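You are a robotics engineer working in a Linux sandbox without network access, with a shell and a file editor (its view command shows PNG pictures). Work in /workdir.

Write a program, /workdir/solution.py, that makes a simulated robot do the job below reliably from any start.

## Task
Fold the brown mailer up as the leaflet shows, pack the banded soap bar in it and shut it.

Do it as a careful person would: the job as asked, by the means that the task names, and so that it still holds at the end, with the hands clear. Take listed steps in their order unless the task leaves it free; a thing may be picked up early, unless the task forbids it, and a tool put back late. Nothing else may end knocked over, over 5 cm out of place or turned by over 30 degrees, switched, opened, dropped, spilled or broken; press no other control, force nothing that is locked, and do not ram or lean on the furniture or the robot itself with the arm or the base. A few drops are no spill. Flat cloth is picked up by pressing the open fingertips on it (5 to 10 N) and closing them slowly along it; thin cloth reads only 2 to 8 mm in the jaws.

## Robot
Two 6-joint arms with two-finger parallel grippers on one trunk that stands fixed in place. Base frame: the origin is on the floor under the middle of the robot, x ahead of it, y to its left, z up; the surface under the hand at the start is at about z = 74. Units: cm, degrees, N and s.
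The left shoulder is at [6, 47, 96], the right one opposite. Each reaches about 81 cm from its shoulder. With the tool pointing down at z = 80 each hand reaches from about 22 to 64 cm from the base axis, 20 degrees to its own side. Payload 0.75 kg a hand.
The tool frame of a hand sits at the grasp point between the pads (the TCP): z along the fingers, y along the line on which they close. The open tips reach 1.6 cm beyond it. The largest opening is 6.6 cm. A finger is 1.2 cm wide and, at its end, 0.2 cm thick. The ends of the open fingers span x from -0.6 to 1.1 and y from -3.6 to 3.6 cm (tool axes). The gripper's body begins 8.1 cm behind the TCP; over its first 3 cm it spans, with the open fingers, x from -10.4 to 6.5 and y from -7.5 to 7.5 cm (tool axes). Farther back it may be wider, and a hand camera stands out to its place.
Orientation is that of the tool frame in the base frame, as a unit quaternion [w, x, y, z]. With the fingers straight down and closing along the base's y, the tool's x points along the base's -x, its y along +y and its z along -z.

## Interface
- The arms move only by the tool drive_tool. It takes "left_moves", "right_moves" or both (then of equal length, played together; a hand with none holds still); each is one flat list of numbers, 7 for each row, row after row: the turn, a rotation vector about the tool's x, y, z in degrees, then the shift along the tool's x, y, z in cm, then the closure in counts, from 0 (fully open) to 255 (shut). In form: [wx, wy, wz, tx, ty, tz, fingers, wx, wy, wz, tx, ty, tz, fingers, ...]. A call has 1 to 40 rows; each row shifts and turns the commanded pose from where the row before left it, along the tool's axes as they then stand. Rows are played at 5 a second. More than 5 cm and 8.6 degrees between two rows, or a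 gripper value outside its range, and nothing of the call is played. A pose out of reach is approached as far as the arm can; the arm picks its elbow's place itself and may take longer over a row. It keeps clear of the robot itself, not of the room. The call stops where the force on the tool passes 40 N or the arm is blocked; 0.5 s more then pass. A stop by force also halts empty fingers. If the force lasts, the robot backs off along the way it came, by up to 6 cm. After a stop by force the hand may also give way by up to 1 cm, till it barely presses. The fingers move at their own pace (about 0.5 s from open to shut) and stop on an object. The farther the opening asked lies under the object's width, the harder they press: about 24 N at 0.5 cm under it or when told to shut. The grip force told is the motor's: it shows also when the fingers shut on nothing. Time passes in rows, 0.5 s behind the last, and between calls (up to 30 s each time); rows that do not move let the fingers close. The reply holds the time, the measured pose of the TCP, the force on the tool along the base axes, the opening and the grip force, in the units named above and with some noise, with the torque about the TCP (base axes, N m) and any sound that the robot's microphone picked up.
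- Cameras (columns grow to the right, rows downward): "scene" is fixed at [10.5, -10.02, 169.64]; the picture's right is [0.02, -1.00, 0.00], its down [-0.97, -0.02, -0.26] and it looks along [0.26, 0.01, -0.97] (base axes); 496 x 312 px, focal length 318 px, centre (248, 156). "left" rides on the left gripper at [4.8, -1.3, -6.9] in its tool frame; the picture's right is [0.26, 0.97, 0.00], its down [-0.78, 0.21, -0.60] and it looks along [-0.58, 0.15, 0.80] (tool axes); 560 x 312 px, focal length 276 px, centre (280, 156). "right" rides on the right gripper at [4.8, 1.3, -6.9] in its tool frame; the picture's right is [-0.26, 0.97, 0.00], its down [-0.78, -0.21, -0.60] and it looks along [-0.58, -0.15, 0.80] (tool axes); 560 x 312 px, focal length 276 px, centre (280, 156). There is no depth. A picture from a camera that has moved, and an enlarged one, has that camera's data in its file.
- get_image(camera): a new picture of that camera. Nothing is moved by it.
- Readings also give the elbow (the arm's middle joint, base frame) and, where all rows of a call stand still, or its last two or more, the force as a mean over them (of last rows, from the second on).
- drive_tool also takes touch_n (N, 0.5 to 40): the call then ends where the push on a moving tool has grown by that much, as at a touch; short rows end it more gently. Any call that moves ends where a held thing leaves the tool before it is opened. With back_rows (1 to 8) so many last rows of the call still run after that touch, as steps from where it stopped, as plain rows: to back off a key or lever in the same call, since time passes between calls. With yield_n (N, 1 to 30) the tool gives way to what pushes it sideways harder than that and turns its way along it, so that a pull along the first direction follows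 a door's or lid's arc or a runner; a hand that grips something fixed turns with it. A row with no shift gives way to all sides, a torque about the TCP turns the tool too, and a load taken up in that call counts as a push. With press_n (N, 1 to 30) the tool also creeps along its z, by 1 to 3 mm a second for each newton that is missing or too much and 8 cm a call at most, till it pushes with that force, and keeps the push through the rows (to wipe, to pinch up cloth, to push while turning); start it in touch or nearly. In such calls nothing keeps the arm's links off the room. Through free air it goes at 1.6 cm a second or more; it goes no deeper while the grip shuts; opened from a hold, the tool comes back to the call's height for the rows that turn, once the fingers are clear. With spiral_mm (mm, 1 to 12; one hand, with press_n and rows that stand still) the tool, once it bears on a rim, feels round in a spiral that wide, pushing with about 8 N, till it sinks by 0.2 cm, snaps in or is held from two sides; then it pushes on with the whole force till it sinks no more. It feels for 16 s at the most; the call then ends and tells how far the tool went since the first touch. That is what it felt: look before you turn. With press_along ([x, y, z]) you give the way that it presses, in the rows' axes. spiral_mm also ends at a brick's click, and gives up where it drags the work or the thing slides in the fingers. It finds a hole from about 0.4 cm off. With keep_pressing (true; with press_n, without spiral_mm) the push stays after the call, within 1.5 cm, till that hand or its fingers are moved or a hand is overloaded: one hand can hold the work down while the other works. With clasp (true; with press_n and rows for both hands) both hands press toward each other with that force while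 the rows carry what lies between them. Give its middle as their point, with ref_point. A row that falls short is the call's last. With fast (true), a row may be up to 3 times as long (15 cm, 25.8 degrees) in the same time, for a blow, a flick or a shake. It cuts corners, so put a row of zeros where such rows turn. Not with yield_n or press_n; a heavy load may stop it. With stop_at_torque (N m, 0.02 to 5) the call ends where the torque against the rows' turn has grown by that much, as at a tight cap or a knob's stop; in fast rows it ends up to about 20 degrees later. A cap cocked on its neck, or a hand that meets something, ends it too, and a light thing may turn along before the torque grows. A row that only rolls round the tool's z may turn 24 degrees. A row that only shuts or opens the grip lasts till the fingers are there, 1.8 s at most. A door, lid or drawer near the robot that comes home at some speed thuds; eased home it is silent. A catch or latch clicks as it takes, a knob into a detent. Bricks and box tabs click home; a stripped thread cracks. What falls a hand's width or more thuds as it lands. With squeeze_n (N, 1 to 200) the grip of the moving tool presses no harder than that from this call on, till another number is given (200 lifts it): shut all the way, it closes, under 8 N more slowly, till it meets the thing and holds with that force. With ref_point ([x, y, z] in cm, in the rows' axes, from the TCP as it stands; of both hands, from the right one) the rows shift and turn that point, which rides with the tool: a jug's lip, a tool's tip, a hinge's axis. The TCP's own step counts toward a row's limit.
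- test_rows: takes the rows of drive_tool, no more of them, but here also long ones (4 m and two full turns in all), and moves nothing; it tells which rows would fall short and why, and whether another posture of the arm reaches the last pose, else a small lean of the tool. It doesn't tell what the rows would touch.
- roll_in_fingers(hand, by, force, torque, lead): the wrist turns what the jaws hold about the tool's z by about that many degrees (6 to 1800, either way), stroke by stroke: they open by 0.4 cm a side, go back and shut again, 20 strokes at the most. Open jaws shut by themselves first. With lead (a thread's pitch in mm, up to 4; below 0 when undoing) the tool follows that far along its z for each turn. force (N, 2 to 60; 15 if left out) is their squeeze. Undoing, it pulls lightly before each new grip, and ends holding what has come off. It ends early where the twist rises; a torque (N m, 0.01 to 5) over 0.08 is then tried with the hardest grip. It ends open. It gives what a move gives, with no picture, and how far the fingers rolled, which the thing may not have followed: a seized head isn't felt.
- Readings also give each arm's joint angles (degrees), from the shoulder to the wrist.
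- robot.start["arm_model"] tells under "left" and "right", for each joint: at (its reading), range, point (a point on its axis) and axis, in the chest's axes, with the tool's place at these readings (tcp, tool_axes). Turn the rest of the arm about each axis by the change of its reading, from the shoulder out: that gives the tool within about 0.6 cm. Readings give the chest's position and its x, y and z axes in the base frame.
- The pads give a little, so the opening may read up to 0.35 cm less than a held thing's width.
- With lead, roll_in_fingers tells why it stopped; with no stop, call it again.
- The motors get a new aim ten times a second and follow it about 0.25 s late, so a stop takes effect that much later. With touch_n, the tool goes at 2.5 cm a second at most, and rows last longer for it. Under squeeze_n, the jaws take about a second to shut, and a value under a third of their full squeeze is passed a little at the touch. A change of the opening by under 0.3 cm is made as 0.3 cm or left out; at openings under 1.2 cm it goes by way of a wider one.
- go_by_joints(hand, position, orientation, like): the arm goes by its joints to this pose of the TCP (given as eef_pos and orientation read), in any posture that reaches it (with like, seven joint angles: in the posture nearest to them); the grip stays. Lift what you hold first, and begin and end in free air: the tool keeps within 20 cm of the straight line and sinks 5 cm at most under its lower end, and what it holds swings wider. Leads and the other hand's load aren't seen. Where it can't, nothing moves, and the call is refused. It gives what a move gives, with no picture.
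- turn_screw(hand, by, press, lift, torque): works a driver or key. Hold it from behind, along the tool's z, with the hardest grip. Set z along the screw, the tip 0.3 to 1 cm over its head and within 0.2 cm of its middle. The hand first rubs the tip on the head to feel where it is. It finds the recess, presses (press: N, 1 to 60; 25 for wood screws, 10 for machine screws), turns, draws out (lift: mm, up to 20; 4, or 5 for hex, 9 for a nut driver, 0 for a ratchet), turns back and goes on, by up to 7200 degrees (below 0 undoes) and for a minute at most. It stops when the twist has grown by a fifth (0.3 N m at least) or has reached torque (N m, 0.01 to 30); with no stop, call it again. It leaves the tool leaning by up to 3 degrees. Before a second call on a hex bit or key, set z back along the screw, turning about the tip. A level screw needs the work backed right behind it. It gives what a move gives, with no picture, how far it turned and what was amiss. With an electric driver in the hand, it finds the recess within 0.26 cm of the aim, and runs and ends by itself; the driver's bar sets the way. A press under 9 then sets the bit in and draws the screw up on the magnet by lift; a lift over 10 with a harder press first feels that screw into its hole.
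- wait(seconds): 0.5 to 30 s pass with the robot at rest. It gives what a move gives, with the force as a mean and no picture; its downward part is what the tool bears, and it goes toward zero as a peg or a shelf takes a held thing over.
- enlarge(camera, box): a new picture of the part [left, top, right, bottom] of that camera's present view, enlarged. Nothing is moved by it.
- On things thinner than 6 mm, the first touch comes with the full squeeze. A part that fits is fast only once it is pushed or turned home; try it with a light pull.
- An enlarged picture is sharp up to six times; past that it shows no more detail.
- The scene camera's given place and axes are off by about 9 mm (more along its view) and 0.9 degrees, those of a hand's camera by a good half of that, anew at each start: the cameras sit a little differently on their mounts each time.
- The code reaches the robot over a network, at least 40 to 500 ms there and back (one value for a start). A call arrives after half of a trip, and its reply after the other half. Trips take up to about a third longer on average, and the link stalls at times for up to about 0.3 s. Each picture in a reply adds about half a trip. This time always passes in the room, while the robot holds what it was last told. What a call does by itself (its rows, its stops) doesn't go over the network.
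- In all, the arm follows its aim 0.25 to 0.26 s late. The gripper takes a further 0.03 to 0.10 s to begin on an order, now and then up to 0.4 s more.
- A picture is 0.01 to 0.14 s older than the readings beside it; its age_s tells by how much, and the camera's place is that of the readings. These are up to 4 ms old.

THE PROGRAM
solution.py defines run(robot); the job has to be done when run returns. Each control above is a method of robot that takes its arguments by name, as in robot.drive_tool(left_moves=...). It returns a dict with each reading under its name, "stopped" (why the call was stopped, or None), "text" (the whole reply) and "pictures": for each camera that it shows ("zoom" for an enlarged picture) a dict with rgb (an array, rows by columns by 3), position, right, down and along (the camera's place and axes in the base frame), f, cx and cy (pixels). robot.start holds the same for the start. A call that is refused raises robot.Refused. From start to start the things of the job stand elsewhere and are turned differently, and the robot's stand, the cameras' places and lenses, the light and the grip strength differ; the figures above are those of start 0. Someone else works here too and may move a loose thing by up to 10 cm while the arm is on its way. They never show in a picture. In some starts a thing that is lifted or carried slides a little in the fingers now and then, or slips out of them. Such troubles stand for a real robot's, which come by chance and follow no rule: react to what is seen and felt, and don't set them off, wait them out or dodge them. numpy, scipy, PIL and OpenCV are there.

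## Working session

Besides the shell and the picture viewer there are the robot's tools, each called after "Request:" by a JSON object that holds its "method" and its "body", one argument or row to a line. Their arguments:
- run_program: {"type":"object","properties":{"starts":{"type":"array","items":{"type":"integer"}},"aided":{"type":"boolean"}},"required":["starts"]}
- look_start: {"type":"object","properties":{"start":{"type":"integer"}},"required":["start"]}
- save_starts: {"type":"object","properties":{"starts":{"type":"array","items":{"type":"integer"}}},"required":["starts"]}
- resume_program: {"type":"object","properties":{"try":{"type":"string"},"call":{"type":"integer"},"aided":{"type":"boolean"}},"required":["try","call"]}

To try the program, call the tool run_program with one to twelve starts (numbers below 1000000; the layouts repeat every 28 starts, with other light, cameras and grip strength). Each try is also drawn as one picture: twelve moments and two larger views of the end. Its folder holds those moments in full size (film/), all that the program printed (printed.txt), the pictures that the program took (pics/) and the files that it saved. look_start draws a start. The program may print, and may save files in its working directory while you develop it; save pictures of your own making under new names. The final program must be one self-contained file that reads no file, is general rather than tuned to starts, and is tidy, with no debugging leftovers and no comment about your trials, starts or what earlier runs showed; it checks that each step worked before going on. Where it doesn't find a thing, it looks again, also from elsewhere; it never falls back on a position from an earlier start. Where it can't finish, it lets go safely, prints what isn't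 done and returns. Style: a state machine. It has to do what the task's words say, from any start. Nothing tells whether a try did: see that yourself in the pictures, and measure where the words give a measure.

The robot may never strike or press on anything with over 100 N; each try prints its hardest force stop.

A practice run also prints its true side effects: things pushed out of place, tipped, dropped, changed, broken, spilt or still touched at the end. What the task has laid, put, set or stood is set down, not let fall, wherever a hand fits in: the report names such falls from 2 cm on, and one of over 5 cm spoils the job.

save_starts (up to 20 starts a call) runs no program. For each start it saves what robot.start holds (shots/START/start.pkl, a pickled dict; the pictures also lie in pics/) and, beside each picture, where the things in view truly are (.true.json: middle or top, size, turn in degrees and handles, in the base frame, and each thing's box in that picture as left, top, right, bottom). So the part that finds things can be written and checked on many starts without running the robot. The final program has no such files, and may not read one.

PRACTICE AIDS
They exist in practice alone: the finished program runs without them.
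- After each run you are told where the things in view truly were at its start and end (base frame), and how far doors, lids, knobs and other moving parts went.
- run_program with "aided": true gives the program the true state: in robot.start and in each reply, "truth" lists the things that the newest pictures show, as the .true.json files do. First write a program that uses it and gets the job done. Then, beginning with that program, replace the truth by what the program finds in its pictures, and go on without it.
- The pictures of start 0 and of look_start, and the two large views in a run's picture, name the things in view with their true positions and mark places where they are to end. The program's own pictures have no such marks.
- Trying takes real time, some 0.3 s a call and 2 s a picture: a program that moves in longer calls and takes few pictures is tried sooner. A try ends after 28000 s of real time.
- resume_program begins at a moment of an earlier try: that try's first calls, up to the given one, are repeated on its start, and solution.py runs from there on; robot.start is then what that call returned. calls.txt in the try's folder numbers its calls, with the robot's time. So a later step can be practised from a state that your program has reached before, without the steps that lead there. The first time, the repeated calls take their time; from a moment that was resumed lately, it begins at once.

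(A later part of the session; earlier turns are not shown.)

```bash
cd /workdir; cat dev/see.py
```

```text
# ---------------------------------------------------------------- seeing

class Top(namedtuple("Top", "angle near left")):
    """The work top: how it is turned to the robot, and how far along its own axes its near and left edges lie."""

    def point(self, depth, across):
        return rz(self.angle) @ vec(self.near + depth, self.left - across, TABLE)

    def depth(self, point):
        return (point @ rz(self.angle))[0] - self.near

    def holds(self, points, width):
        """Which points lie in the working area, which begins at the near left corner."""
        u, v, _ = np.moveaxis(points @ rz(self.angle), -1, 0)
        return (self.near < u) & (u < self.near + 45) & (self.left - width < v) & (v < self.left)


def camera_pose(picture):
    """Place and axes (right, down, along) of a camera as its picture gives them."""
    axes = np.column_stack([picture[key] for key in ("right", "down", "along")])
    return vec(*picture["position"]), Rotation.from_matrix(axes).as_matrix()


def nudged(pose, change):
    """A pose shifted along (cm) and turned about (degrees) its own axes."""
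    p, R = pose
    return p + R @ change[:3], R @ turn(change[3:])


def chained(first, second):
    return first[0] + first[1] @ second[0], first[1] @ second[1]


def between(first, second):
    """The second pose in the frame of the first."""
    return first[1].T @ (second[0] - first[0]), first[1].T @ second[1]


class View:
    """A picture, the pose that it was taken from, and what its colours say. Brown beside the work top is no card."""

    def __init__(self, picture, pose, top=None):
        self.pose, self.top, self.f, self.middle = pose, top, picture["f"], vec(picture["cx"], picture["cy"])
        rgb = cv2.GaussianBlur(picture["rgb"].astype(np.float32), (0, 0), 0.8)
        unclipped = rgb[rgb.max(2) < 250]
        white = np.median(unclipped[unclipped[:, 2] >= np.percentile(unclipped[:, 2], 85)], axis=0)
        red, green, blue = np.moveaxis(rgb / white + 0.02, 2, 0)
        warmth, tint, light = np.log(red / blue), np.log(green / np.sqrt(red * blue)), (red + green + blue) / 3
        self.brown, self.light = red - blue, light
        self.card = ((warmth > 0.25) & (np.abs(tint) < 0.2)).astype(np.float32)
        self.bare = ((self.card == 0) & (light > 0.4)).astype(np.float32)
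        self.green = (np.log(green / red) > 0.14) & (tint > 0.07) & (light > 0.2)
        rows, columns = np.indices(light.shape) + 0.5
        self.evidence = self.card * (top.holds(self.ground(np.dstack([columns, rows])), 59) if top else 1) - self.bare

    def project(self, points, pose=None):
        p, R = pose or self.pose
        q = (points - p) @ R
        return self.middle + self.f * q[..., :2] / np.maximum(q[..., 2:], 1.0)

    def ground(self, pixels, height=TABLE):
        """Where the rays through these pixels meet a level plane."""
        p, R = self.pose
        rays = (pixels - self.middle) / self.f @ R[:, :2].T + R[:, 2]
        return p + rays * (height - p[2]) / np.minimum(rays[..., 2:], -1e-3)

    @staticmethod
    def sample(image, pixels):
        return ndimage.map_coordinates(image, [pixels[..., 1] - 0.5, pixels[..., 0] - 0.5], order=1)

    def plan(self, image, angle, along, across):
        """An image laid out on a grid of the table's plane, the grid turned by `angle`."""
        u, v = np.meshgrid(along, across, indexing="ij")
        return self.sample(image, self.project(np.dstack([u, v, np.full(u.shape, TABLE)]) @ rz(angle).T))

    def mask(self, box):
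        """The pixels that the mailer covers."""
        mask = np.zeros(self.card.shape, np.uint8)
        for corners in box.faces():
            cv2.fillPoly(mask, [np.clip((self.project(corners) - 0.5) * 16, -1e5, 1e5).astype(np.int32)], 1, shift=4)
        return mask

    def contour(self, box):
        """Points on the mailer's outline in this view: their panels, spots, pixels and outward normals."""
        low, high, ahead, out = (self.project(box.points(RIM_PANEL, RIM_SPOT + step))
                                 for step in (0, CARD * UP, 0.1 * cross(UP, RIM_OUT), 0.1 * RIM_OUT))
        normals = (ahead - low)[:, ::-1] * (1, -1)
        normals *= (np.sign((normals * (out - low)).sum(1)) / (np.linalg.norm(normals, axis=1) + 1e-9))[:, None]
        upper = (((high - low) * normals).sum(1) > 0)[:, None]
        pixels, mask = np.where(upper, high, low), self.mask(box).astype(np.float32)
        keep = ((pixels > 4) & (pixels < vec(*mask.shape[::-1]) - 4)).all(1) & (np.linalg.norm(ahead - low, axis=1) > 0.1)
        for step in (2.0, 4.0):
            keep &= self.sample(mask, pixels + step * normals) < 0.3
        return RIM_PANEL[keep], (RIM_SPOT + upper * CARD * UP)[keep], pixels[keep], normals[keep]

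    def edges(self, pixels, normals, reach):
        """How far along each normal, within `reach` pixels, card gives way to bare ground (nan: nowhere)."""
        steps = np.arange(-2 * int(reach) - 6, 2 * int(reach) + 7) / 2
        line = pixels[:, None] + normals[:, None] * steps[:, None]
        brown, card, bare = (self.sample(image, line) for image in (self.brown, self.card, self.bare))
        fall = np.maximum(brown[:, 4:-8] - brown[:, 8:-4], 0)
        steps = steps[6:-6]
        merit = fall * card[:, :-12] * bare[:, 12:] * (1 - 0.4 * np.abs(steps) / reach)
        best = merit.argmax(1)
        weights = np.maximum(fall - 0.5 * fall[np.arange(len(best)), best, None], 0) * (np.abs(steps - steps[best, None]) < 1.2)
        return np.where(merit.max(1) > 0.03, weights @ steps / (weights.sum(1) + 1e-9), np.nan)

    def scale(self, box):
        """Pixels to the cm at the mailer."""
        return self.f / np.linalg.norm(box.centre - self.pose[0])


def search(box, views, reach, swing, step=1.0):
    """The mailer moved, by up to `reach` cm and `swing` degrees, to where its outline suits the views best."""
    offsets = np.arange(-reach, reach + 1e-6, step)
    shifts = np.array([(x, y, 0) for x in offsets for y in offsets])
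    yaws = np.arange(-swing, swing + 1e-6, 4 * step)
    scores = np.zeros((len(yaws), len(shifts)))
    for view in views:
        panels, spots, pixels, normals = (column[::3] for column in view.contour(box))
        points = box.points(panels, spots)
        depths = (points - view.pose[0]) @ view.pose[1][:, 2]
        outward = normals @ view.pose[1][:, :2].T * (depths / view.f * view.scale(box) * 0.7 * step)[:, None]
        for i, yaw in enumerate(yaws):
            for sign in (1, -1):
                moved = (points - sign * outward - box.centre) @ rz(yaw).T + box.centre
                scores[i] += sign * view.sample(view.evidence, view.project(moved + shifts[:, None])).sum(1)
    i, k = np.unravel_index(scores.argmax(), scores.shape)
    return Mailer(*(box.place + (*shifts[k, :2], yaws[i])), box.folds)


def align(views, build, leeway, reaches=(1.2, 0.9, 0.6, 0.4, 0.3, 0.3)):
    """Fit the mailer's outline to the views.

    `build` makes a mailer and the views' poses from numbers that stray from zero by about `leeway`.
    Gives the best numbers, and how many points of the outline were met of how many that were in sight."""
    leeway, x = np.asarray(leeway, float), np.zeros(len(leeway))
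    for reach in reaches:
        box, poses = build(x)
        matches, seen = [], 0
        for view, pose in zip(views, poses):
            view.pose = pose
            panels, spots, pixels, normals = view.contour(box)
            offsets = view.edges(pixels, normals, max(reach * view.scale(box), 2))
            found = np.isfinite(offsets)
            seen += (found | (view.sample(np.abs(view.evidence), pixels + 3 * normals) > 0.5)).sum()
            matches.append((panels[found], spots[found], (pixels + normals * offsets[:, None])[found], normals[found] / view.scale(box)))

        def misses(numbers):
            trial, trial_poses = build(numbers)
            return np.concatenate([((view.project(trial.points(panels, spots), pose) - pixels) * normals).sum(1)
                                   for view, pose, (panels, spots, pixels, normals) in zip(views, trial_poses, matches)])
        miss = misses(x)
        slopes = np.column_stack([(misses(x + step) - miss) * 100 for step in np.diag(leeway / 100)])
        change = np.zeros(len(x))
        for _ in range(4):
            weights = 1 / ((0.25 * reach + 0.1) ** 2 * (1 + ((miss + slopes @ change) / (0.25 * reach)) ** 2))
            change = -np.linalg.solve(slopes.T * weights @ slopes + np.eye(len(x)), slopes.T * weights @ miss + x / leeway)
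        x = x + change * leeway
    for view, pose in zip(views, build(x)[1]):
        view.pose = pose
    return x, int((np.abs(miss + slopes @ change) < 0.15).sum()), int(seen)


def locate_camera(view, box):
    """Correct a view's pose by the flat blank; tells whether the blank was seen well enough for that."""
    seeming = search(box, [view], 6, 12)
    back = rz(box.yaw - seeming.yaw)
    guess = box.centre + back @ (view.pose[0] - seeming.centre), back @ view.pose[1]
    _, met, seen = align([view], lambda x: (box, [nudged(guess, x)]), [1.5] * 3 + [3] * 3, (2.0, 1.6, 1.2, 1.2, 0.9, 0.6, 0.4, 0.3, 0.2, 0.2))
    return met > max(50, 0.7 * seen)


def follow(box, views, panels=()):
    """The mailer's place and the folds of these panels as the views have them, and the share of its outline that fits."""
    poses, count = [view.pose for view in views], 3 + len(panels)

    def build(x):
        folds = {**box.folds, **{panel: box.folds[panel] + change for panel, change in zip(panels, x[3:])}}
        return Mailer(*(box.place + x[:3]), folds), [nudged(pose, vec(0, 0, 0, *x[count + 3 * i:][:3])) for i, pose in enumerate(poses)]
    x, met, seen = align(views, build, [2, 2, 5] + [8] * len(panels) + [0.15] * 3 * len(views))
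    for view, pose in zip(views, poses):
        view.pose = pose
    return build(x)[0], met / max(seen, 60)


def likeliest(box, views, choices):
    """Of these sets of folds, the one with which the mailer covers the most card and the least bare ground."""
    def merit(folds):
        trial = Mailer(*box.place, {**box.folds, **folds})
        covered = sum(view.evidence[view.mask(trial) > 0].sum() / view.scale(box) ** 2 for view in views)
        return covered - 0.02 * sum(abs(angle - box.folds[panel]) for panel, angle in folds.items())
    return max(choices, key=merit)


def possible_folds(part):
    """The ways in which a panel, a whole side wall, or the lid with its tuck flap may stand."""
    if part == "closure":
        tucked = [(lid, np.interp(lid, (60, 72, 91), (113, 101, 88))) for lid in np.arange(61.0, 92, 5)]
        return [{"lid": lid, "tuck": tuck} for lid, tuck in tucked + [(lid, 70.0) for lid in np.arange(-60.0, 86, 5)]]
    if part in HANDS:
        loose = [(outer, curl / 2, curl / 2) for outer in range(0, 75, 10) for curl in range(0, 130, 30)]
        return [*(side_folds(part, *angles) for angles in loose), locked_folds(part)]
    low, high = {"lid": (-65, 95), "tuck": (0, 130)}.get(part, (-25, 115) if " " in part else (0, 110))
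    return [{part: float(angle)} for angle in range(low, high + 1, 5)]


def track(box, views, parts=(), reach=12, swing=24):
    """Find the mailer again, these parts newly folded; gives it and the share of its outline that fits."""
    for step in (1.0, 0.5):
        box = search(box, views, reach, swing, step)
        for part in parts:
            if not box.locked(part):
                box.folds.update(likeliest(box, views, possible_folds(part)))
        free = [panel for panel, angle in box.folds.items() if abs(angle) > 2 and not box.locked(panel)]
        box, fit = follow(box, views, free)
        reach, swing = 1.0, 2.0
    return box, fit


def find_top(box, scene, views):
    """The work top ends on its left where a wooden table begins, and toward the robot where the pictures turn dark."""
    depths, widths = np.arange(12, 36, 0.5), np.arange(-15, 42, 0.25)
    ends, steps = dict.fromkeys(range(-45, 46, 15), 0), 0
    for view in (scene, *views):
        brown = view.card * (1 - view.mask(box))
        for angle in ends:
            bare, wood = (view.plan(image, angle, np.arange(23, 60), widths) > 0.5 for image in (view.bare, brown))
            ends[angle] += (bare[:, :-24] & bare[:, 2:-22] & ~bare[:, 6:-18] & wood[:, 14:-10] & wood[:, 24:]).sum(0)
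    rival, angle = sorted(ends, key=lambda angle: ends[angle].max())[-2:]
    if ends[angle].max() < max(20, 1.5 * ends[rival].max()):
        raise Trouble("the work top's edges are not in sight")
    for view in (scene, *views) if angle else (scene,):      # a square edge is too like the robot's chest for the hand cameras
        light = view.plan(view.light, angle, depths, np.arange(-70, 25))
        steps += ((light[3:] > 0.55) & (light[:-3] < 0.72 * light[3:])).sum(1)
    return Top(angle, depths[np.argmax(steps > 0.8 * steps.max())] + 1.0, widths[ends[angle].argmax()] + 1.0)


SOAP = vec(10.5, 5.1, 3.0)
CUBE = np.array([(x, y, z) for x in (-0.5, 0.5) for y in (-0.5, 0.5) for z in (0, 1)])
Soap = namedtuple("Soap", "centre yaw size miss")


def find_soap(views):
    """Fit the soap bar, lying on any of its faces, to the green in the views; None if there is none."""
    blobs = []
    for view in views:
        count, labels, stats, _ = cv2.connectedComponentsWithStats(cv2.morphologyEx(view.green.astype(np.uint8), cv2.MORPH_OPEN, np.ones((2, 2))))
        rows, columns = np.nonzero((labels > 0) & (stats[labels, cv2.CC_STAT_AREA] > 12))
        pixels = np.column_stack([columns, rows]) + 0.5
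        spots = view.ground(pixels, TABLE + 2.5)
        near = view.top.holds(spots + rz(view.top.angle) @ (5, 0, 0), 72)
        if near.sum() > 40:
            near &= np.linalg.norm(spots - np.median(spots[near], axis=0), axis=1) < 11
            blobs.append((view, pixels[near], spots[near]))
    if not blobs:
        return None
    ways = np.array([(cos(a), sin(a)) for a in range(0, 360, 15)]).T
    spots = max((spots for *_, spots in blobs), key=len)
    (x, y), (first, second), heading = cv2.minAreaRect(spots[:, :2].astype(np.float32))

    def misses(place, size):
        corners = CUBE * size @ rz(place[2]).T + (*place[:2], TABLE)
        beyond = [((view.project(corners) @ ways).max(0) - (pixels @ ways).max(0) - 1) * np.linalg.norm(corners[0] - view.pose[0]) / view.f
                  for view, pixels, _ in blobs]
        return np.concatenate(beyond) - 0.2
    fits = [(least_squares(misses, (x, y, heading + 90 * (second > first)), args=(size,), loss="soft_l1", f_scale=0.15), size)
            for size in (SOAP, SOAP[[0, 2, 1]], SOAP[[1, 2, 0]])]
    fit, size = min(fits, key=lambda pair: pair[0].cost * pair[1][2])
    return Soap(vec(*fit.x[:2], TABLE), (fit.x[2] + 90) % 180 - 90, size, np.median(np.abs(fit.fun)))


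def soap_in_place(soap, view):
    """Whether the green that a close view shows lies where the soap bar was found."""
    corners = CUBE * (soap.size + (2.0, 1.0, 0.2)) @ rz(soap.yaw).T + soap.centre
    outline = cv2.fillConvexPoly(np.zeros(view.green.shape, np.uint8), cv2.convexHull(view.project(corners).astype(np.int32)), 1)
    pixels = np.argwhere(view.green)
    near = pixels[np.linalg.norm(view.ground(pixels[:, ::-1] + 0.5) - soap.centre, axis=1) < 16]
    return outline[tuple(near.T)].sum() > max(1500, 0.97 * len(near))


def soap_inside(box, views):
    """Whether the soap bar is seen lying in the tray."""
    spots = np.concatenate([view.ground(np.argwhere(view.green)[:, ::-1] + 0.5, TABLE + CARD + SOAP[2]) for view in views])
    spots = np.abs((spots - box.centre) @ rz(box.yaw))
    near, within = (spots[:, :2] < (16, 20)).all(1).sum(), (spots[:, :2] < (5.0, 8.0)).all(1).sum()
    return within > max(80, 0.9 * near)


# How the hands are held to look at the mailer: (lean, bearing, roll)
WATCH, LOW = (10, 70, 70), (36, 88, 88)
STANCES = ((15, 55, 0), (25, 55, -60), (50, 90, -150), (50, 120, -30), (35, 90, 0), (50, 120, 0), (35, 90, 30),
           (25, 90, 150), (35, 20, -150), (35, 0, 150), (25, 0, 120))
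# How far an arm may be off its readings: joints (degrees), base (cm), camera mount (cm, degrees)
ARM_LEEWAY = vec(0.7, 0.4, 0.6, 2.5, 2.5, 1.5, 0.8, 0.3, 0.15, 0.5, 0.5, 0.5, 0.6, 0.6, 0.6)


class Eyes:
    """The three cameras, and where they truly are."""

    def __init__(self, robot, hands):
        self.robot, self.hands = robot, hands
        pictures = robot.start["pictures"]
        self.given = {name: between(hands[name].pose(), camera_pose(pictures[name])) for name in HANDS}
        self.mounts = dict(self.given)
        self.scene, self.top = View(pictures["scene"], camera_pose(pictures["scene"])), None

    def hand_view(self, name):
        arm, picture = self.hands[name], self.robot.get_image(camera=name)["pictures"][name]
        arm.q = arm.solve(*chained(camera_pose(picture), between(self.given[name], (np.zeros(3), np.eye(3)))), arm.q)
        return View(picture, chained(arm.pose(), self.mounts[name]), self.top)

    def scene_view(self, middle, radius):
        """The scene camera's view, enlarged to what lies within `radius` of a point."""
        size = vec(*self.scene.card.shape[::-1])
        half = np.minimum(size / size[1] * radius * self.scene.f / np.linalg.norm(middle - self.scene.pose[0]), size / 2)
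        centre = np.clip(self.scene.project(middle), half, size - half)
        reply = self.robot.enlarge(camera="scene", box=[int(round(v)) for v in (*(centre - half), *(centre + half))])
        return View(reply["pictures"]["zoom"], self.scene.pose, self.top)

    def views(self, box):
        return [*map(self.hand_view, HANDS), self.scene_view(box.point(3, 0, 4), 24)]

    def stance(self, name, stance, target, distance):
        """Aim of an open hand whose camera has the target a little above its fingertips."""
        R, (offset, axes) = slanted(name, *stance), self.given[name]
        return Aim(target - R @ (distance * axes @ unit((0, -0.2, 1)) + offset), R, OPEN, at=(0, 0, 0))

    def sightings(self, name, box):
        """Joint readings and views of a hand that looks at the flat blank from all round."""
        arm, found = self.hands[name], []
        target = np.clip(box.point(3, 0, 0), (30, -15, 0), (45, 15, TABLE))
        outward = (target - arm.points[1]) * (1, 1, 0)
        target -= unit(outward) * max(np.linalg.norm(outward) - 63, 0)
        for stance in STANCES:
            self.hands.travel({name: self.stance(name, stance, target, 24)})
            view = self.hand_view(name)
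            found.append((arm.q, view))
        return found

    def calibrate(self, box, sightings):
        """Learn from the sightings how the arms are off, roughly at first and then closely; gives the blank."""
        for least in (3, 7):
            poses = {name: [(q, view.pose) for q, view in sightings[name] if locate_camera(view, box)] for name in HANDS}
            box = self.adjust(box, poses, least)
            for name in HANDS:
                for q, view in sightings[name]:
                    view.pose = chained(self.hands[name].pose(q), self.mounts[name])
        return box

    def adjust(self, box, poses, least):
        """Fit both arms and the blank's place to joint readings and true camera poses, leaving out those that disagree."""
        def unpack(x):
            return Mailer(*(box.place + 3 * x[:3])), dict(zip(HANDS, x[3:].reshape(2, -1) * ARM_LEEWAY))

        def misses(x):
            blank, arms = unpack(x)
            rows = []
            for name, errors in arms.items():
                for q, pose in poses[name]:
                    p, R = self.hands[name].chain(q + errors[:6])[:2]
                    p, R = chained((p + errors[6:9], R), nudged(self.given[name], errors[9:]))
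                    true_p, true_R = chained((blank.centre, rz(blank.yaw)), between((box.centre, rz(box.yaw)), pose))
                    rows.append([*(p - true_p + 18 * (R - true_R)[:, 2]), *(0.3 * rotvec(R @ true_R.T))])
            return np.array(rows)
        x = np.zeros(33)
        while True:
            if min(map(len, poses.values())) < least:
                raise Trouble("the flat blank was not seen well enough")
            x = least_squares(lambda x: np.append(misses(x) / 0.1, x), x, loss="soft_l1", f_scale=2.0).x
            sizes = np.linalg.norm(misses(x)[:, :3], axis=1)
            if sizes.max() < 0.4:
                break
            name, index = [(name, i) for name in HANDS for i in range(len(poses[name]))][sizes.argmax()]
            del poses[name][index]
        blank, arms = unpack(x)
        for name, errors in arms.items():
            self.hands[name].correct(errors[:6], errors[6:9])
            self.mounts[name] = nudged(self.given[name], errors[9:])
        return blank
```

```bash
cd /workdir; sed -n 1,480p dev/task.py
```

```text
# ---------------------------------------------------------------- handling the mailer

OTHER = {"left": "right", "right": "left"}

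# Where the mailer lies for a step, so that both hands can work on it. With the work top square to the robot: (x, y, heading);
# with the top at a slant: (depth from its near edge, place along that edge, heading).
Site = namedtuple("Site", "square slanting")
PRYING = Site((35.9, 1.0, 10), (7.8, -26.5, 26))
FOLDING = Site((35.4, 1.0, 10), (8.2, -26.5, 26))
CORNERING = Site((35.4, 1.0, 10), (8.5, -24.5, 7))
TURNED = Site((35.5, 2.5, -12), (8.5, -24.5, -8))
PACKING = Site((32.3, -2.0, 0), (7.0, -20.0, -9))
MIDDLE = Site((35.0, 0.0, 0), (9.0, -23.0, 0))


class Work:
    """Hands, eyes and mailer, and the moves that all steps share."""

    def __init__(self, robot):
        self.robot, self.hands = robot, Hands(robot)
        self.eyes, self.box = Eyes(robot, self.hands), None
        self.views, self.confirmed, self.pressed = [], True, False
        self.route = []                          # the way that the soap bar has come, while it is in the hand
        self.go = 1                              # how many times the present step has been begun

    @property
    def slanting(self):
        """Whether the work top stands at a slant to the robot, so that the right hand has to reach far."""
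        return self.eyes.top.angle > 20

    def on(self, panel, folds, spot, R, grip=None, **more):
        """Aim at a spot of the blank, with these creases folded so far."""
        return Aim(self.box.point(*spot, panel, folds), R, grip, **more)

    def held(self, name, tilt, bearing, roll):
        """Axes of a hand whose fingers lean by `tilt` toward the lid (bearing 0) or the mailer's far side (90)."""
        return rz(self.box.yaw) @ slanted(name, tilt, bearing, roll)

    def poke(self, panel, folds, spot, R, force=0.0, gap=0.0, finger=0, face=1):
        """Aim that puts a fingertip on the outside (face 1) or inside (-1) of a panel."""
        inward = face * self.box.frame(panel, folds)[0][:, 2]
        corner = np.clip(4 * R.T @ inward, -1, 1) * (0.6, 0.2, 0)
        return self.on(panel, folds, (*spot, CARD * (face < 0)), R, closure(gap), at=finger_tip(finger, gap) + corner, push=force * inward)

    def park(self, stance=WATCH):
        x, y, _ = self.site(MIDDLE)
        self.hands.travel({name: self.eyes.stance(name, stance, vec(x, y + 7 * s, TABLE), 35.5) for name, s in SIDE.items()})

    def look(self, *parts):
        """Take the hands away and find the mailer again, these parts newly folded."""
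        for stance, reach, swing in ((LOW if self.box.folds["lid"] > 80 else WATCH, 12, 24), ((15, 40, 40), 16, 60), ((5, 90, 90), 16, 180)):
            self.park(stance)
            self.views = self.eyes.views(self.box)
            box, fit = track(self.box, self.views, parts, reach, swing)
            self.seen(box, fit, parts)  #DEV
            if fit > 0.65:
                self.box, self.confirmed = box, False
                return
        raise Lost("the mailer is not seen standing on the table")

    def confirm(self, hidden=False):
        """Is the mailer still where it was seen? If the arms may hide it, on a later go only a clear sight of it elsewhere counts."""
        box, fit = track(self.box, self.eyes.views(self.box), reach=11, swing=12)
        self.say("   confirm", box.place - self.box.place, round(fit, 2))  #DEV
        doubtful = hidden and fit < 0.6 and self.go > 1
        if (np.abs(box.place - self.box.place) > (1.0, 1.0, 4.0)).any() and not doubtful:
            raise Trouble("the mailer is not where it was")
        self.confirmed = True

    def approach(self, aims, back=6.0, near=1.0, side=0.0):
        """Bring hands from afar to just short of their aims, along the fingers; before the first touch, look once more."""
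        self.hands.travel({name: aim.but(side - back * aim.R[:, 2] + 2 * UP) for name, aim in aims.items()})
        self.hands.move({name: aim.but(-near * aim.R[:, 2]) for name, aim in aims.items()}, step=1.5)
        self.hands.settle(*aims)
        if not self.confirmed:
            self.confirm(hidden=True)

    def withdraw(self, *names, back=6.0, up=2.0):
        ways = {}
        for name in names:
            aim = self.hands[name].aim.but(push=(0, 0, 0))
            ways[name] = [aim.but(-0.6 * aim.R[:, 2]), aim.but(-back * aim.R[:, 2] + up * UP)]
        self.hands.move(ways, step=1.5)

    def let_go(self, name, gap=3.0, back=5.0):
        aim = self.hands[name].aim.but(push=(0, 0, 0))
        self.hands.move({name: [aim, aim.but(grip=closure(gap))]}, free=False, dwell=2)
        self.withdraw(name, back=back)

    def hold(self, name, aim, force=20.0, side=0.0):
        """Hold the mailer down with shut fingertips."""
        self.approach({name: aim}, side=side)
        self.hands.move({name: [aim, aim.but(push=(0, 0, -force))]}, step=0.5, free=False)

    def hold_floor(self, name, x, y, R):
        """With the lid up, the hand comes from the front, so that it nudges the lid back and does not land on its edge."""
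        self.hold(name, Aim(self.box.point(x, y, CARD), R, SHUT), side=self.box.way(-3.2 * (self.box.folds["back"] > 80), 0, 0))

    def hold_left_wall(self, tilt=72):
        """Nudge the tray into line with both fingertips, then hold it down by its left wall, just clear of the lid."""
        hands, R = self.hands, self.held("left", tilt, 90, 90)

        def aim(y, z):
            return Aim(self.box.point(-1.0, y, z), R, closure(5.2), at=TIP - (0.6 * np.sign(R[2, 0]), 0, 0))
        wall, nudge = 8.97 + 0.5 * cos(tilt), 0.6
        self.approach({"left": aim(wall + 0.8, 5.3)}, near=0.0)
        hands.move({"left": aim(wall - nudge, 5.3)}, step=0.4, free=False, dwell=2)
        self.box.centre += self.box.way(0, hands["left"].miss() @ self.box.way(0, 1, 0) - nudge, 0)
        hands.move({"left": [aim(wall + 0.4, 5.3), aim(wall + 0.4, 6.4), aim(8.62, 6.4)]}, step=0.8)
        hands.settle("left")
        hands.move({"left": [aim(8.62, 5.8), aim(8.62, 5.8).but(push=-12 * UP)]}, step=0.5, free=False)

    def leave_left_wall(self):
        aim = self.hands["left"].aim.but(push=(0, 0, 0))
        self.hands.move({"left": [aim, aim.but(0.5 * UP), aim.but(self.box.way(0, 6, 3))]}, step=1.5)

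    def together(self, name, way, step=1.0, brace=0.85):
        """Move a hand that works on the mailer, while the hand that holds it down pushes back."""
        holder = self.hands[OTHER[name]].aim
        braced = [holder.but(push=holder.push * UP - brace * aim.push * (1, 1, 0)) for aim in way]
        self.hands.move({name: way, OTHER[name]: braced}, step=step, free=False)

    def shut_on_card(self, name, aim):
        self.hands.move({name: aim}, step=0.8, free=False, dwell=3)
        if not 0.05 < self.hands[name].gap < 0.6:
            raise Trouble(f"the {name} hand did not get hold of the card")

    def pinch_front(self, name, y, slant=0.0, camera=1, depth=3.0):
        """Take the standing front wall by its faces at `y`, the hand slanting out to its own side."""
        box, upright = self.box, {"front": 89}
        axes = box.frame("front", upright)[0]
        R = tool_axes(axes @ vec(cos(slant), -SIDE[name] * sin(slant), 0), axes @ vec(0, camera * SIDE[name], 0))
        pinch = self.on("front", upright, (depth - 10.6, y, CARD / 2), R, SHUT)
        self.approach({name: pinch.but(box.way(-3.5 * cos(box.folds["front"]), 0, 0), grip=closure(4.5))}, near=0.0)
        self.shut_on_card(name, pinch)
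        return pinch

    def tip_up(self, name, pinch, pivots, angle):
        """Tip the mailer about two of its corners; gives the way back."""
        first, second = (self.box.point(*corner, 0) for corner in pivots)
        way = []
        for share in np.linspace(0, 1, 4):
            swing = turn(unit(second - first) * angle * share)
            way.append(pinch.but(point=first + swing @ (pinch.point - first) + 0.4 * share * UP, R=swing @ pinch.R))
        self.hands.move({name: way}, step=0.6, free=False, dwell=2)
        return way[::-1]

    def drag(self, place):
        """Press a fingertip of each hand on the flat blank and draw it to a place."""
        box, hands = self.box, self.hands
        halfway = vec(*place[:2], box.yaw + 0.3 * (place[2] - box.yaw))
        spots, axes = {}, {}

        def awkwardness(spot):
            backed = min(self.eyes.top.depth(blank.point(*spot)) for blank in (box, Mailer(*place))) > 2
            return not backed, abs(box.point(*spot)[0] - 35)
        for name, s in SIDE.items():
            spots[name] = min(((x, 10.5 * s, CARD) for x in (-3.5, 0, 3.5, 7.5)), key=awkwardness)
            leans = [slanted(name, tilt, 80, 0) for tilt in (12, 22, 32, 42)]
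            beyond = box.point(*spots[name]) + (1.5, -1.5 * s, 2)
            axes[name] = next((R for R in leans if hands[name].reaches(Aim(beyond, R))), leans[-1])

        def aims(where, force=0.0):
            return {name: Aim(Mailer(*where).point(*spots[name]), axes[name], SHUT, push=-force * UP) for name in HANDS}
        self.approach(aims(box.place))
        hands.move(aims(box.place), step=0.5, free=False)
        way = [aims(where, 9) for where in [*np.linspace(box.place, halfway, 4), *np.linspace(halfway, place, 4)[1:]]]
        hands.move({name: [both[name] for both in way] for name in HANDS}, step=0.6, free=False, dwell=2)
        lead = dict.fromkeys(HANDS, np.zeros(3))
        for _ in range(4):
            short = {name: (aim.point - hands[name].where()) * (1, 1, 0) for name, aim in way[-1].items()}
            if max(map(np.linalg.norm, short.values())) < 0.3:
                break
            lead = {name: lead[name] + short[name] for name in HANDS}
            hands.move({name: aim.but(lead[name]) for name, aim in way[-1].items()}, step=0.6, free=False, dwell=2)
        hands.move(way[-1], free=False)
        self.box = Mailer(*place, box.folds)
        self.withdraw(*HANDS)

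    def slide(self, name, place):
        """Slide the mailer over the table with the hand that holds it."""
        aim, box = self.hands[name].aim, self.box
        way = []
        for x, y, yaw in np.linspace(box.place, place, 5):
            R = rz(yaw - box.yaw)
            way.append(aim.but(point=vec(x, y, TABLE) + R @ (aim.point - box.centre), R=R @ aim.R))
        self.hands.move({name: way}, step=0.8, free=False)
        self.box = Mailer(*place, box.folds)

    def site(self, site):
        """Place and heading of a working site, shifted sideways with the free part of the work top."""
        top = self.eyes.top
        if not top:
            return vec(*site.square)
        (u, v, heading), usual = (vec(top.near, 0, 0) + site.slanting, -2.5) if self.slanting else (site.square, 23.5)
        x, y, _ = rz(top.angle) @ vec(u, v + np.interp(top.left - usual, (-7, 0, 5), (-5.6, 0, 2)), 0)
        return vec(x, y, heading)

    def bring_to(self, place, exactly=False):
        """Move the mailer to where both hands can work on it, unless it is there."""
        overhung = self.box.folds["tuck"] > 30 and self.box.folds["lid"] > -15
        for slack in (0.5 if exactly else 1.0, 1.0, 1.5, 2.0):
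            if (np.abs((self.box.place - place) @ rz(self.eyes.top.angle)) < (slack + overhung) * vec(1.0, 1.6, 4.0)).all():
                return
            if self.box.folds["front"] < 45:
                self.drag(place)
            elif overhung:
                self.hold_left_wall(tilt=60)
                self.slide("left", place)
                self.leave_left_wall()
            else:
                name = "left" if self.box.centre[1] > -5 and self.box.yaw < 20 else "right"
                self.pinch_front(name, 3.0 * SIDE[name], 26, -1, 1.5 if self.box.locked("right outer") else 3.0)    # above the soap
                self.slide(name, place)
                self.let_go(name, back=8)
            self.look("front", "back")
        raise Trouble("the mailer does not stay where it is put")

    def set_back(self):
        """Take the soap bar back the way it came and put it down, if it is still in the hand."""
        way, self.route = self.route[::-1], []
        if way and self.hands["right"].gap > 2:
            self.hands.move({"right": way}, step=1.2, free=False)

    def back_off(self):
        """After a step that went wrong: open both hands and draw them out along their fingers."""
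        hands, waiting = self.hands, list(HANDS)
        for step in (hands.slacken, self.set_back):
            with suppress(Trouble):
                step()
        for name in HANDS * 2:
            with suppress(Trouble):
                if name in waiting:
                    hands.move({name: hands[name].aim.but(grip=closure(hands[name].gap + 3))}, free=False, dwell=3, squeeze_n=200)
                    if hands[name].where(TIP)[2] < TABLE + 21:
                        self.withdraw(name, back=7, up=3)
                    waiting.remove(name)
        with suppress(Trouble):
            self.park()
        hands.agree()


# ---------------------------------------------------------------- the steps

# How the hand is held while it turns an ear: (ear's angle, lean, bearing, roll)
EAR_HANDS = {
    "left back ear": ((-20, 42, 105, -120), (20, 42, 92, -135), (90, 46, 90, -180), (138, 50, 88, -192)),
    "right back ear": ((-20, 46, 80, 60), (90, 46, 75, 60), (140, 48, 70, 62)),
    "left front ear": ((-20, 14, 100, -180), (138, 18, 100, -180)),
    "right front ear": ((-20, 14, 50, -80), (90, 15, 75, -90), (140, 20, 95, -90)),
}
# Where and how the other hand holds the floor down meanwhile: (x, y, lean, bearing, roll)
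EAR_HOLDS = {"left": (-0.8, 3.6, 15, 75, -180), "right": (-1.0, -2.5, 20, 52, -90)}
# Folds from which on an ear counts as folded in, and a wing as turned far enough to be crimped
EAR_IN, WING_TURNED = {"front": 45, "back": 65}, 38
# How far from the shoulder the soap bar may lie for a leaning hand to lift it
LIFTING_REACH = 69.5


def spring_back(peak):
    """The angle that a crease keeps after it was folded so far."""
    return 0.62 * peak - 5.5 * np.sign(peak)


class Job(Work):
    """The leaflet's steps. Card springs back, so each crease is folded well past where it is to stay."""

    def survey(self):
        """Find the flat blank, and learn from it where the hands and cameras truly are."""
        eyes, hands = self.eyes, self.hands
        aside = {name: Aim((32, 2 + 30 * s, 94), DOWN, OPEN) for name, s in SIDE.items()}

        def blank(view, guess=Mailer(36, -2, 0), swing=180):
            return follow(search(guess, [view], 21, swing, 1.5), [view])[0]
        hands.travel(aside)
        view = eyes.scene_view(vec(40, -2, TABLE), 34)
        box = before = blank(view)
        if not locate_camera(view, box):
            self.park()
            box = blank(eyes.hand_view("left"))
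            hands.travel(aside)
            before = blank(eyes.scene_view(box.point(5, 0, 0), 23), box, 12)
        sightings = {}
        for name in HANDS:
            sightings[name] = eyes.sightings(name, box)
            hands.travel({name: aside[name]})
            view = eyes.scene_view(box.point(5, 0, 0), 23)
            again = blank(view, before, 36)
            self.say("   survey", box.place, before.place, again.place, len(sightings[name]))  #DEV
            if np.linalg.norm(again.centre - before.centre) > 1.0:
                raise Trouble("the blank has been moved")
        box = eyes.calibrate(box, sightings)
        self.say("   calibrated", box.place, [len(sightings[name]) for name in HANDS])  #DEV
        if locate_camera(view, box):
            eyes.scene.pose = view.pose
        scene = eyes.scene_view(box.centre, 60)
        self.park()
        eyes.top = find_top(box, scene, eyes.views(box) + [view for name in HANDS for _, view in sightings[name]])
        self.box = box
        if self.slanting:
            hands["right"].stretch = 56.3        # this arm works far out there, and an arm that is almost straight misjudges its force
        self.anchor()  #DEV
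        self.say("   top", eyes.top)  #DEV

    # -- front and back walls

    def pad(self, along=0, forward=4):
        """Axes of an open hand whose outer pad faces the front wall's edge, and which finger that is."""
        out, edge = self.box.way(-1, 0, 0), self.box.way(0, -1, 0)
        R = turn(forward * edge) @ tool_axes(-UP * cos(along) - edge * sin(along), edge)
        return R, int(np.sign(R[:, 1] @ out))

    def lift_front(self):
        if self.slanting:
            self.scoop_front()
        else:
            self.pry_front()
        self.box.folds["front"] = 30
        self.withdraw(*HANDS)

    def scoop_front(self):
        """Put a fingertip under the front wall where it overhangs the work top, and lift it."""
        (R, finger), y = self.pad(forward=35), -3.5

        def aim(angle, force=0.0, x=-9.5):
            folds = {"front": angle}
            return self.on("front", folds, (x, y, 0), R, closure(5.0), at=finger_tip(finger, 5.0), push=force * self.box.frame("front", folds)[0][:, 2])
        self.hold_behind_front(0.0, -2.0)
        self.approach({"right": aim(-15, x=-12.0)}, back=4, near=0.0)
        self.together("right", [aim(-26)] + [aim(a, 3) for a in np.linspace(-14, 72, 8)], step=0.8)
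        self.note("scooped", "right", "left")  #DEV
        self.together("right", [aim(50), aim(25), aim(20, x=-12.5)], step=1.2)

    def pry_front(self):
        """Seat a pad on the table against the front wall's edge, and lift the edge by friction."""
        box, top, push = self.box, 44, 8.0
        (R, finger), y = self.pad(), 2.3 if box.centre[1] < -1.5 else -2.3

        def aim(angle, off=0.0, force=0.0, up=0.0):
            axes = box.frame("front", {"front": angle})[0]
            return self.on("front", {"front": angle}, (-10.6 - off, y, 0), R, closure(5.0), at=finger_tip(finger, 5.0),
                           push=force * axes[:, 0] + up * axes[:, 2])
        self.hold_behind_front(2.1, y)
        self.approach({"right": aim(0, 0.5)})
        seat = [aim(0, 0.5), aim(0, 0.5, 0, -7), aim(0, 0, 0, -7), aim(0, 0, 3, -7), aim(0, 0, 6, -7), aim(0, 0, 6, -13), aim(0, 0, push, -13)]
        self.together("right", seat, step=0.4, brace=1.0)
        lift = [aim(a, 0, np.interp(a, (25, 42), (push, 7)), 4.5) for a in np.linspace(2, top, 8)]
        self.together("right", [aim(0, 0, push)] + lift, step=0.5, brace=1.0)
        self.note("pried", "right", "left")  #DEV
        self.together("right", [aim(top, 0, 4), aim(top), aim(top, 1.5)])

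    def sweep_front(self, begin):
        """Push the lifted front wall over, with a pad behind its edge, and let it spring back."""
        box, hands = self.box, self.hands
        (R, finger), overlap = self.pad(along=15), 1.1

        def aim(angle, off=0.0, load=0.0):
            gap, axes = np.interp(angle, (30, 100), (5.0, 2.5)), box.frame("front", {"front": angle})[0]
            result = self.on("front", {"front": angle}, (-10.6 + (angle > 90) * overlap, -4.5, 0), R, closure(gap), at=finger_tip(finger, gap))
            result.point += box.way(-off, 0, 0) - (angle <= 90) * overlap * UP
            result.point[2] = max(result.point[2], TABLE + 0.35)
            result.push = load * (5 * axes[:, 2] + np.interp(angle, (20, 50), (6.0, 1.5)) * axes[:, 0])
            return result
        clear = aim(begin, 1.5)
        if np.linalg.norm(hands["right"].where() - clear.point) > 8:
            hands.travel({"right": clear.but((overlap + 3) * UP)})
        hands.move({"right": [clear.but((overlap + 1) * UP), clear]}, step=1.5)
        self.together("right", [aim(begin), aim(begin + 1, 0, 1)] + [aim(a, 0, 1) for a in np.linspace(begin + 8, 143, 9)], step=1.5)
        self.robot.wait(seconds=3)
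        self.note("swept", "right")  #DEV
        self.together("right", [aim(a) for a in np.linspace(138, 76, 5)] + [aim(76, 1.5), aim(76, 1.5).but((overlap + 2) * UP)], step=2.5)
        box.folds["front"] = 76

    def hold_behind_front(self, x, y):
        self.hold("left", Aim(self.box.point(x, y, CARD), self.box.axes(lean(-25, -26), (-0.55, -0.83, 0)), SHUT), 22)

    def fold_front(self):
        self.hold_behind_front(3.4, -1.0 + 2.0 * (self.box.centre[1] < -1.5))
        self.sweep_front(min(self.box.folds["front"] - 2, 60))
        self.withdraw(*HANDS)

    def hold_right_flap(self):
        """Hold the blank down so far out that the lid's wing swings past the hand."""
        self.hold_floor("right", 1.0, -16.3, self.held("right", 34, 90, 0))

    def raise_back(self):
        """Tip the blank by its front wall, slip a finger under the lid and lift the back wall with it."""
        box, hands = self.box, self.hands

        def fork(angle, load=0.0):
            folds = {"back": min(angle, 140), "lid": min(angle / 3, 10) * load + max(angle - 140, 0)}
            R = rz(np.interp(angle, (12, 27, 100), (19, 10, -20))) @ self.held("left", 54, 90, np.interp(angle, (12, 27), (28, 18)))
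            edge = np.interp(angle, (50, 90), (1, 0))
            return self.on("tuck", folds, (22.8, 5 + 2.3 * edge, 0), R, OPEN, at=finger_tip(1) + vec(0.7 * (1 - edge), 0, -2.5 * edge),
                           push=load * 1.6 * box.frame("lid", folds)[0][:, 2])
        flat, begin = box.folds["back"] < 10, max(box.folds["back"] - 4, 8.2)
        under = fork(begin)
        hands.travel({"left": under.but(box.way(0, 4.5, 5))})
        hands.move({"left": under.but(box.way(0, 4.5, 0))})
        hands.settle("left")
        if flat:
            lower = self.tip_up("right", self.pinch_front("right", 5.5, 16), ((4.6, -20.4), (24.5, -7.0)), 10)
            hands.move({"left": under}, step=1.5)
            hands.move({"right": lower}, step=0.8, free=False)
            self.let_go("right")
            self.hold_floor("right", -1.0, 1.0, box.axes(lean(5, 12), (0.2 * self.slanting, -1, 0)))
            self.together("left", [fork(a, 1) for a in np.linspace(10, 62, 6)], step=1.5)
            self.together("left", [fork(a) for a in np.linspace(55, 26, 4)], step=2.5)
            self.withdraw("right", back=7)
            self.note("half", "left")  #DEV
        self.hold_right_flap()
        if not flat:
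            hands.move({"left": under}, step=1.5)
        self.together("left", [fork(a, 1) for a in np.linspace(32 if flat else begin + 6, 80, 5)], step=1.5)
        self.together("left", [fork(a, 1) for a in np.linspace(90, 143, 6)], step=1.5)
        self.robot.wait(seconds=3)
        self.note("143", "left", "right")  #DEV
        self.together("left", [fork(a) for a in np.linspace(135, 70, 6)], step=2.5)
        box.folds.update(back=77, lid=4)
        self.withdraw(*HANDS)

    def crease_back(self):
        """Lay the back wall over and press it down, so that it stays upright."""
        box, hands = self.box, self.hands
        self.hold_right_flap()

        def aim(angle, x, force=0.0, bend=2.0):
            R = self.held("left", np.interp(angle, (95, 136), (42, 16)), np.interp(angle, (95, 136), (99, 110)), 0)
            return self.poke("back" if x < 10.65 else "lid", {"back": angle, "lid": bend}, (x, 1.5), R, force)
        behind = aim(min(box.folds["back"] - 14, 62), 21.5)
        hands.travel({"left": [behind.but(box.way(0, 14, 5)), behind.but(4 * UP)]})
        hands.move({"left": behind})
        over = [aim(a, 21.5, 1.5, 6) for a in np.linspace(80, 136, 6)]
        self.together("left", over + [aim(138, 17, 2, 6), aim(139, 13, 3, 4), aim(140, 9.5, 5)], step=1.5)
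        press = aim(151, 9.5, 10.5)
        self.together("left", [press.but(push=press.push * (0.6, 0.6, 1.1))], step=0.5)
        self.robot.wait(seconds=10)
        self.note("pressed", "left", "right")  #DEV
        way = [aim(140, 9.5), aim(136, 13), aim(132, 17), aim(128, 21.5)] + [aim(a, 21.5) for a in np.linspace(115, 75, 4)]
        self.together("left", way, step=2.5)
        hands.move({"left": way[-1].but(box.way(1, 0, 6))})
        box.folds.update({"back": 88, "left back ear": -20, "right back ear": -20})
        self.withdraw("right")

    # -- ears and side walls

    def fold_ear(self, name, panel):
        table = np.array(EAR_HANDS[panel], float)
        spot = (7.4 if "back" in panel else -7.4, 12.1 * SIDE[name])

        def aim(angle, force=0.0):
            R = self.held(name, *(np.interp(angle, table[:, 0], table[:, i]) for i in (1, 2, 3)))
            return self.poke(panel, {panel: angle}, spot, R, force)
        begin = min(self.box.folds[panel], 0)
        clear = 1.8 if "back" in panel else -0.8 - 4 * cos(self.box.folds["front"])    # the wall leans out over the ear
        self.approach({name: aim(begin - 19).but(self.box.way(clear, 0, 0))}, near=0.0)
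        self.together(name, [aim(a, 1.8) for a in np.linspace(begin, 142, 12)], step=0.8)
        self.robot.wait(seconds=3)
        self.note(panel, name)  #DEV
        self.together(name, [aim(a) for a in np.linspace(128, 60, 5)], step=1.5)
        self.box.folds[panel] = 82
        self.withdraw(name)

    def fold_ears(self, name):
        box, other = self.box, OTHER[name]
        x, y, *stance = EAR_HOLDS[other]
        self.hold_floor(other, x, y, self.held(other, *stance))
        back, front = f"{name} back ear", f"{name} front ear"
        if box.folds[back] < EAR_IN["back"]:
            self.fold_ear(name, back)
        if box.folds[front] < EAR_IN["front"]:
            self.hands.travel({name: Aim(box.point(-3, 20 * SIDE[name], 14), self.held(name, *EAR_HANDS[front][0][1:]))})
            self.fold_ear(name, front)
        self.withdraw(other)

    def right_back_wall(self, name):
        """Push the lid from behind till it is upright: short of that the ear stands too high, past it the wing is in the way."""
        box, hands, s = self.box, self.hands, SIDE[name]
```

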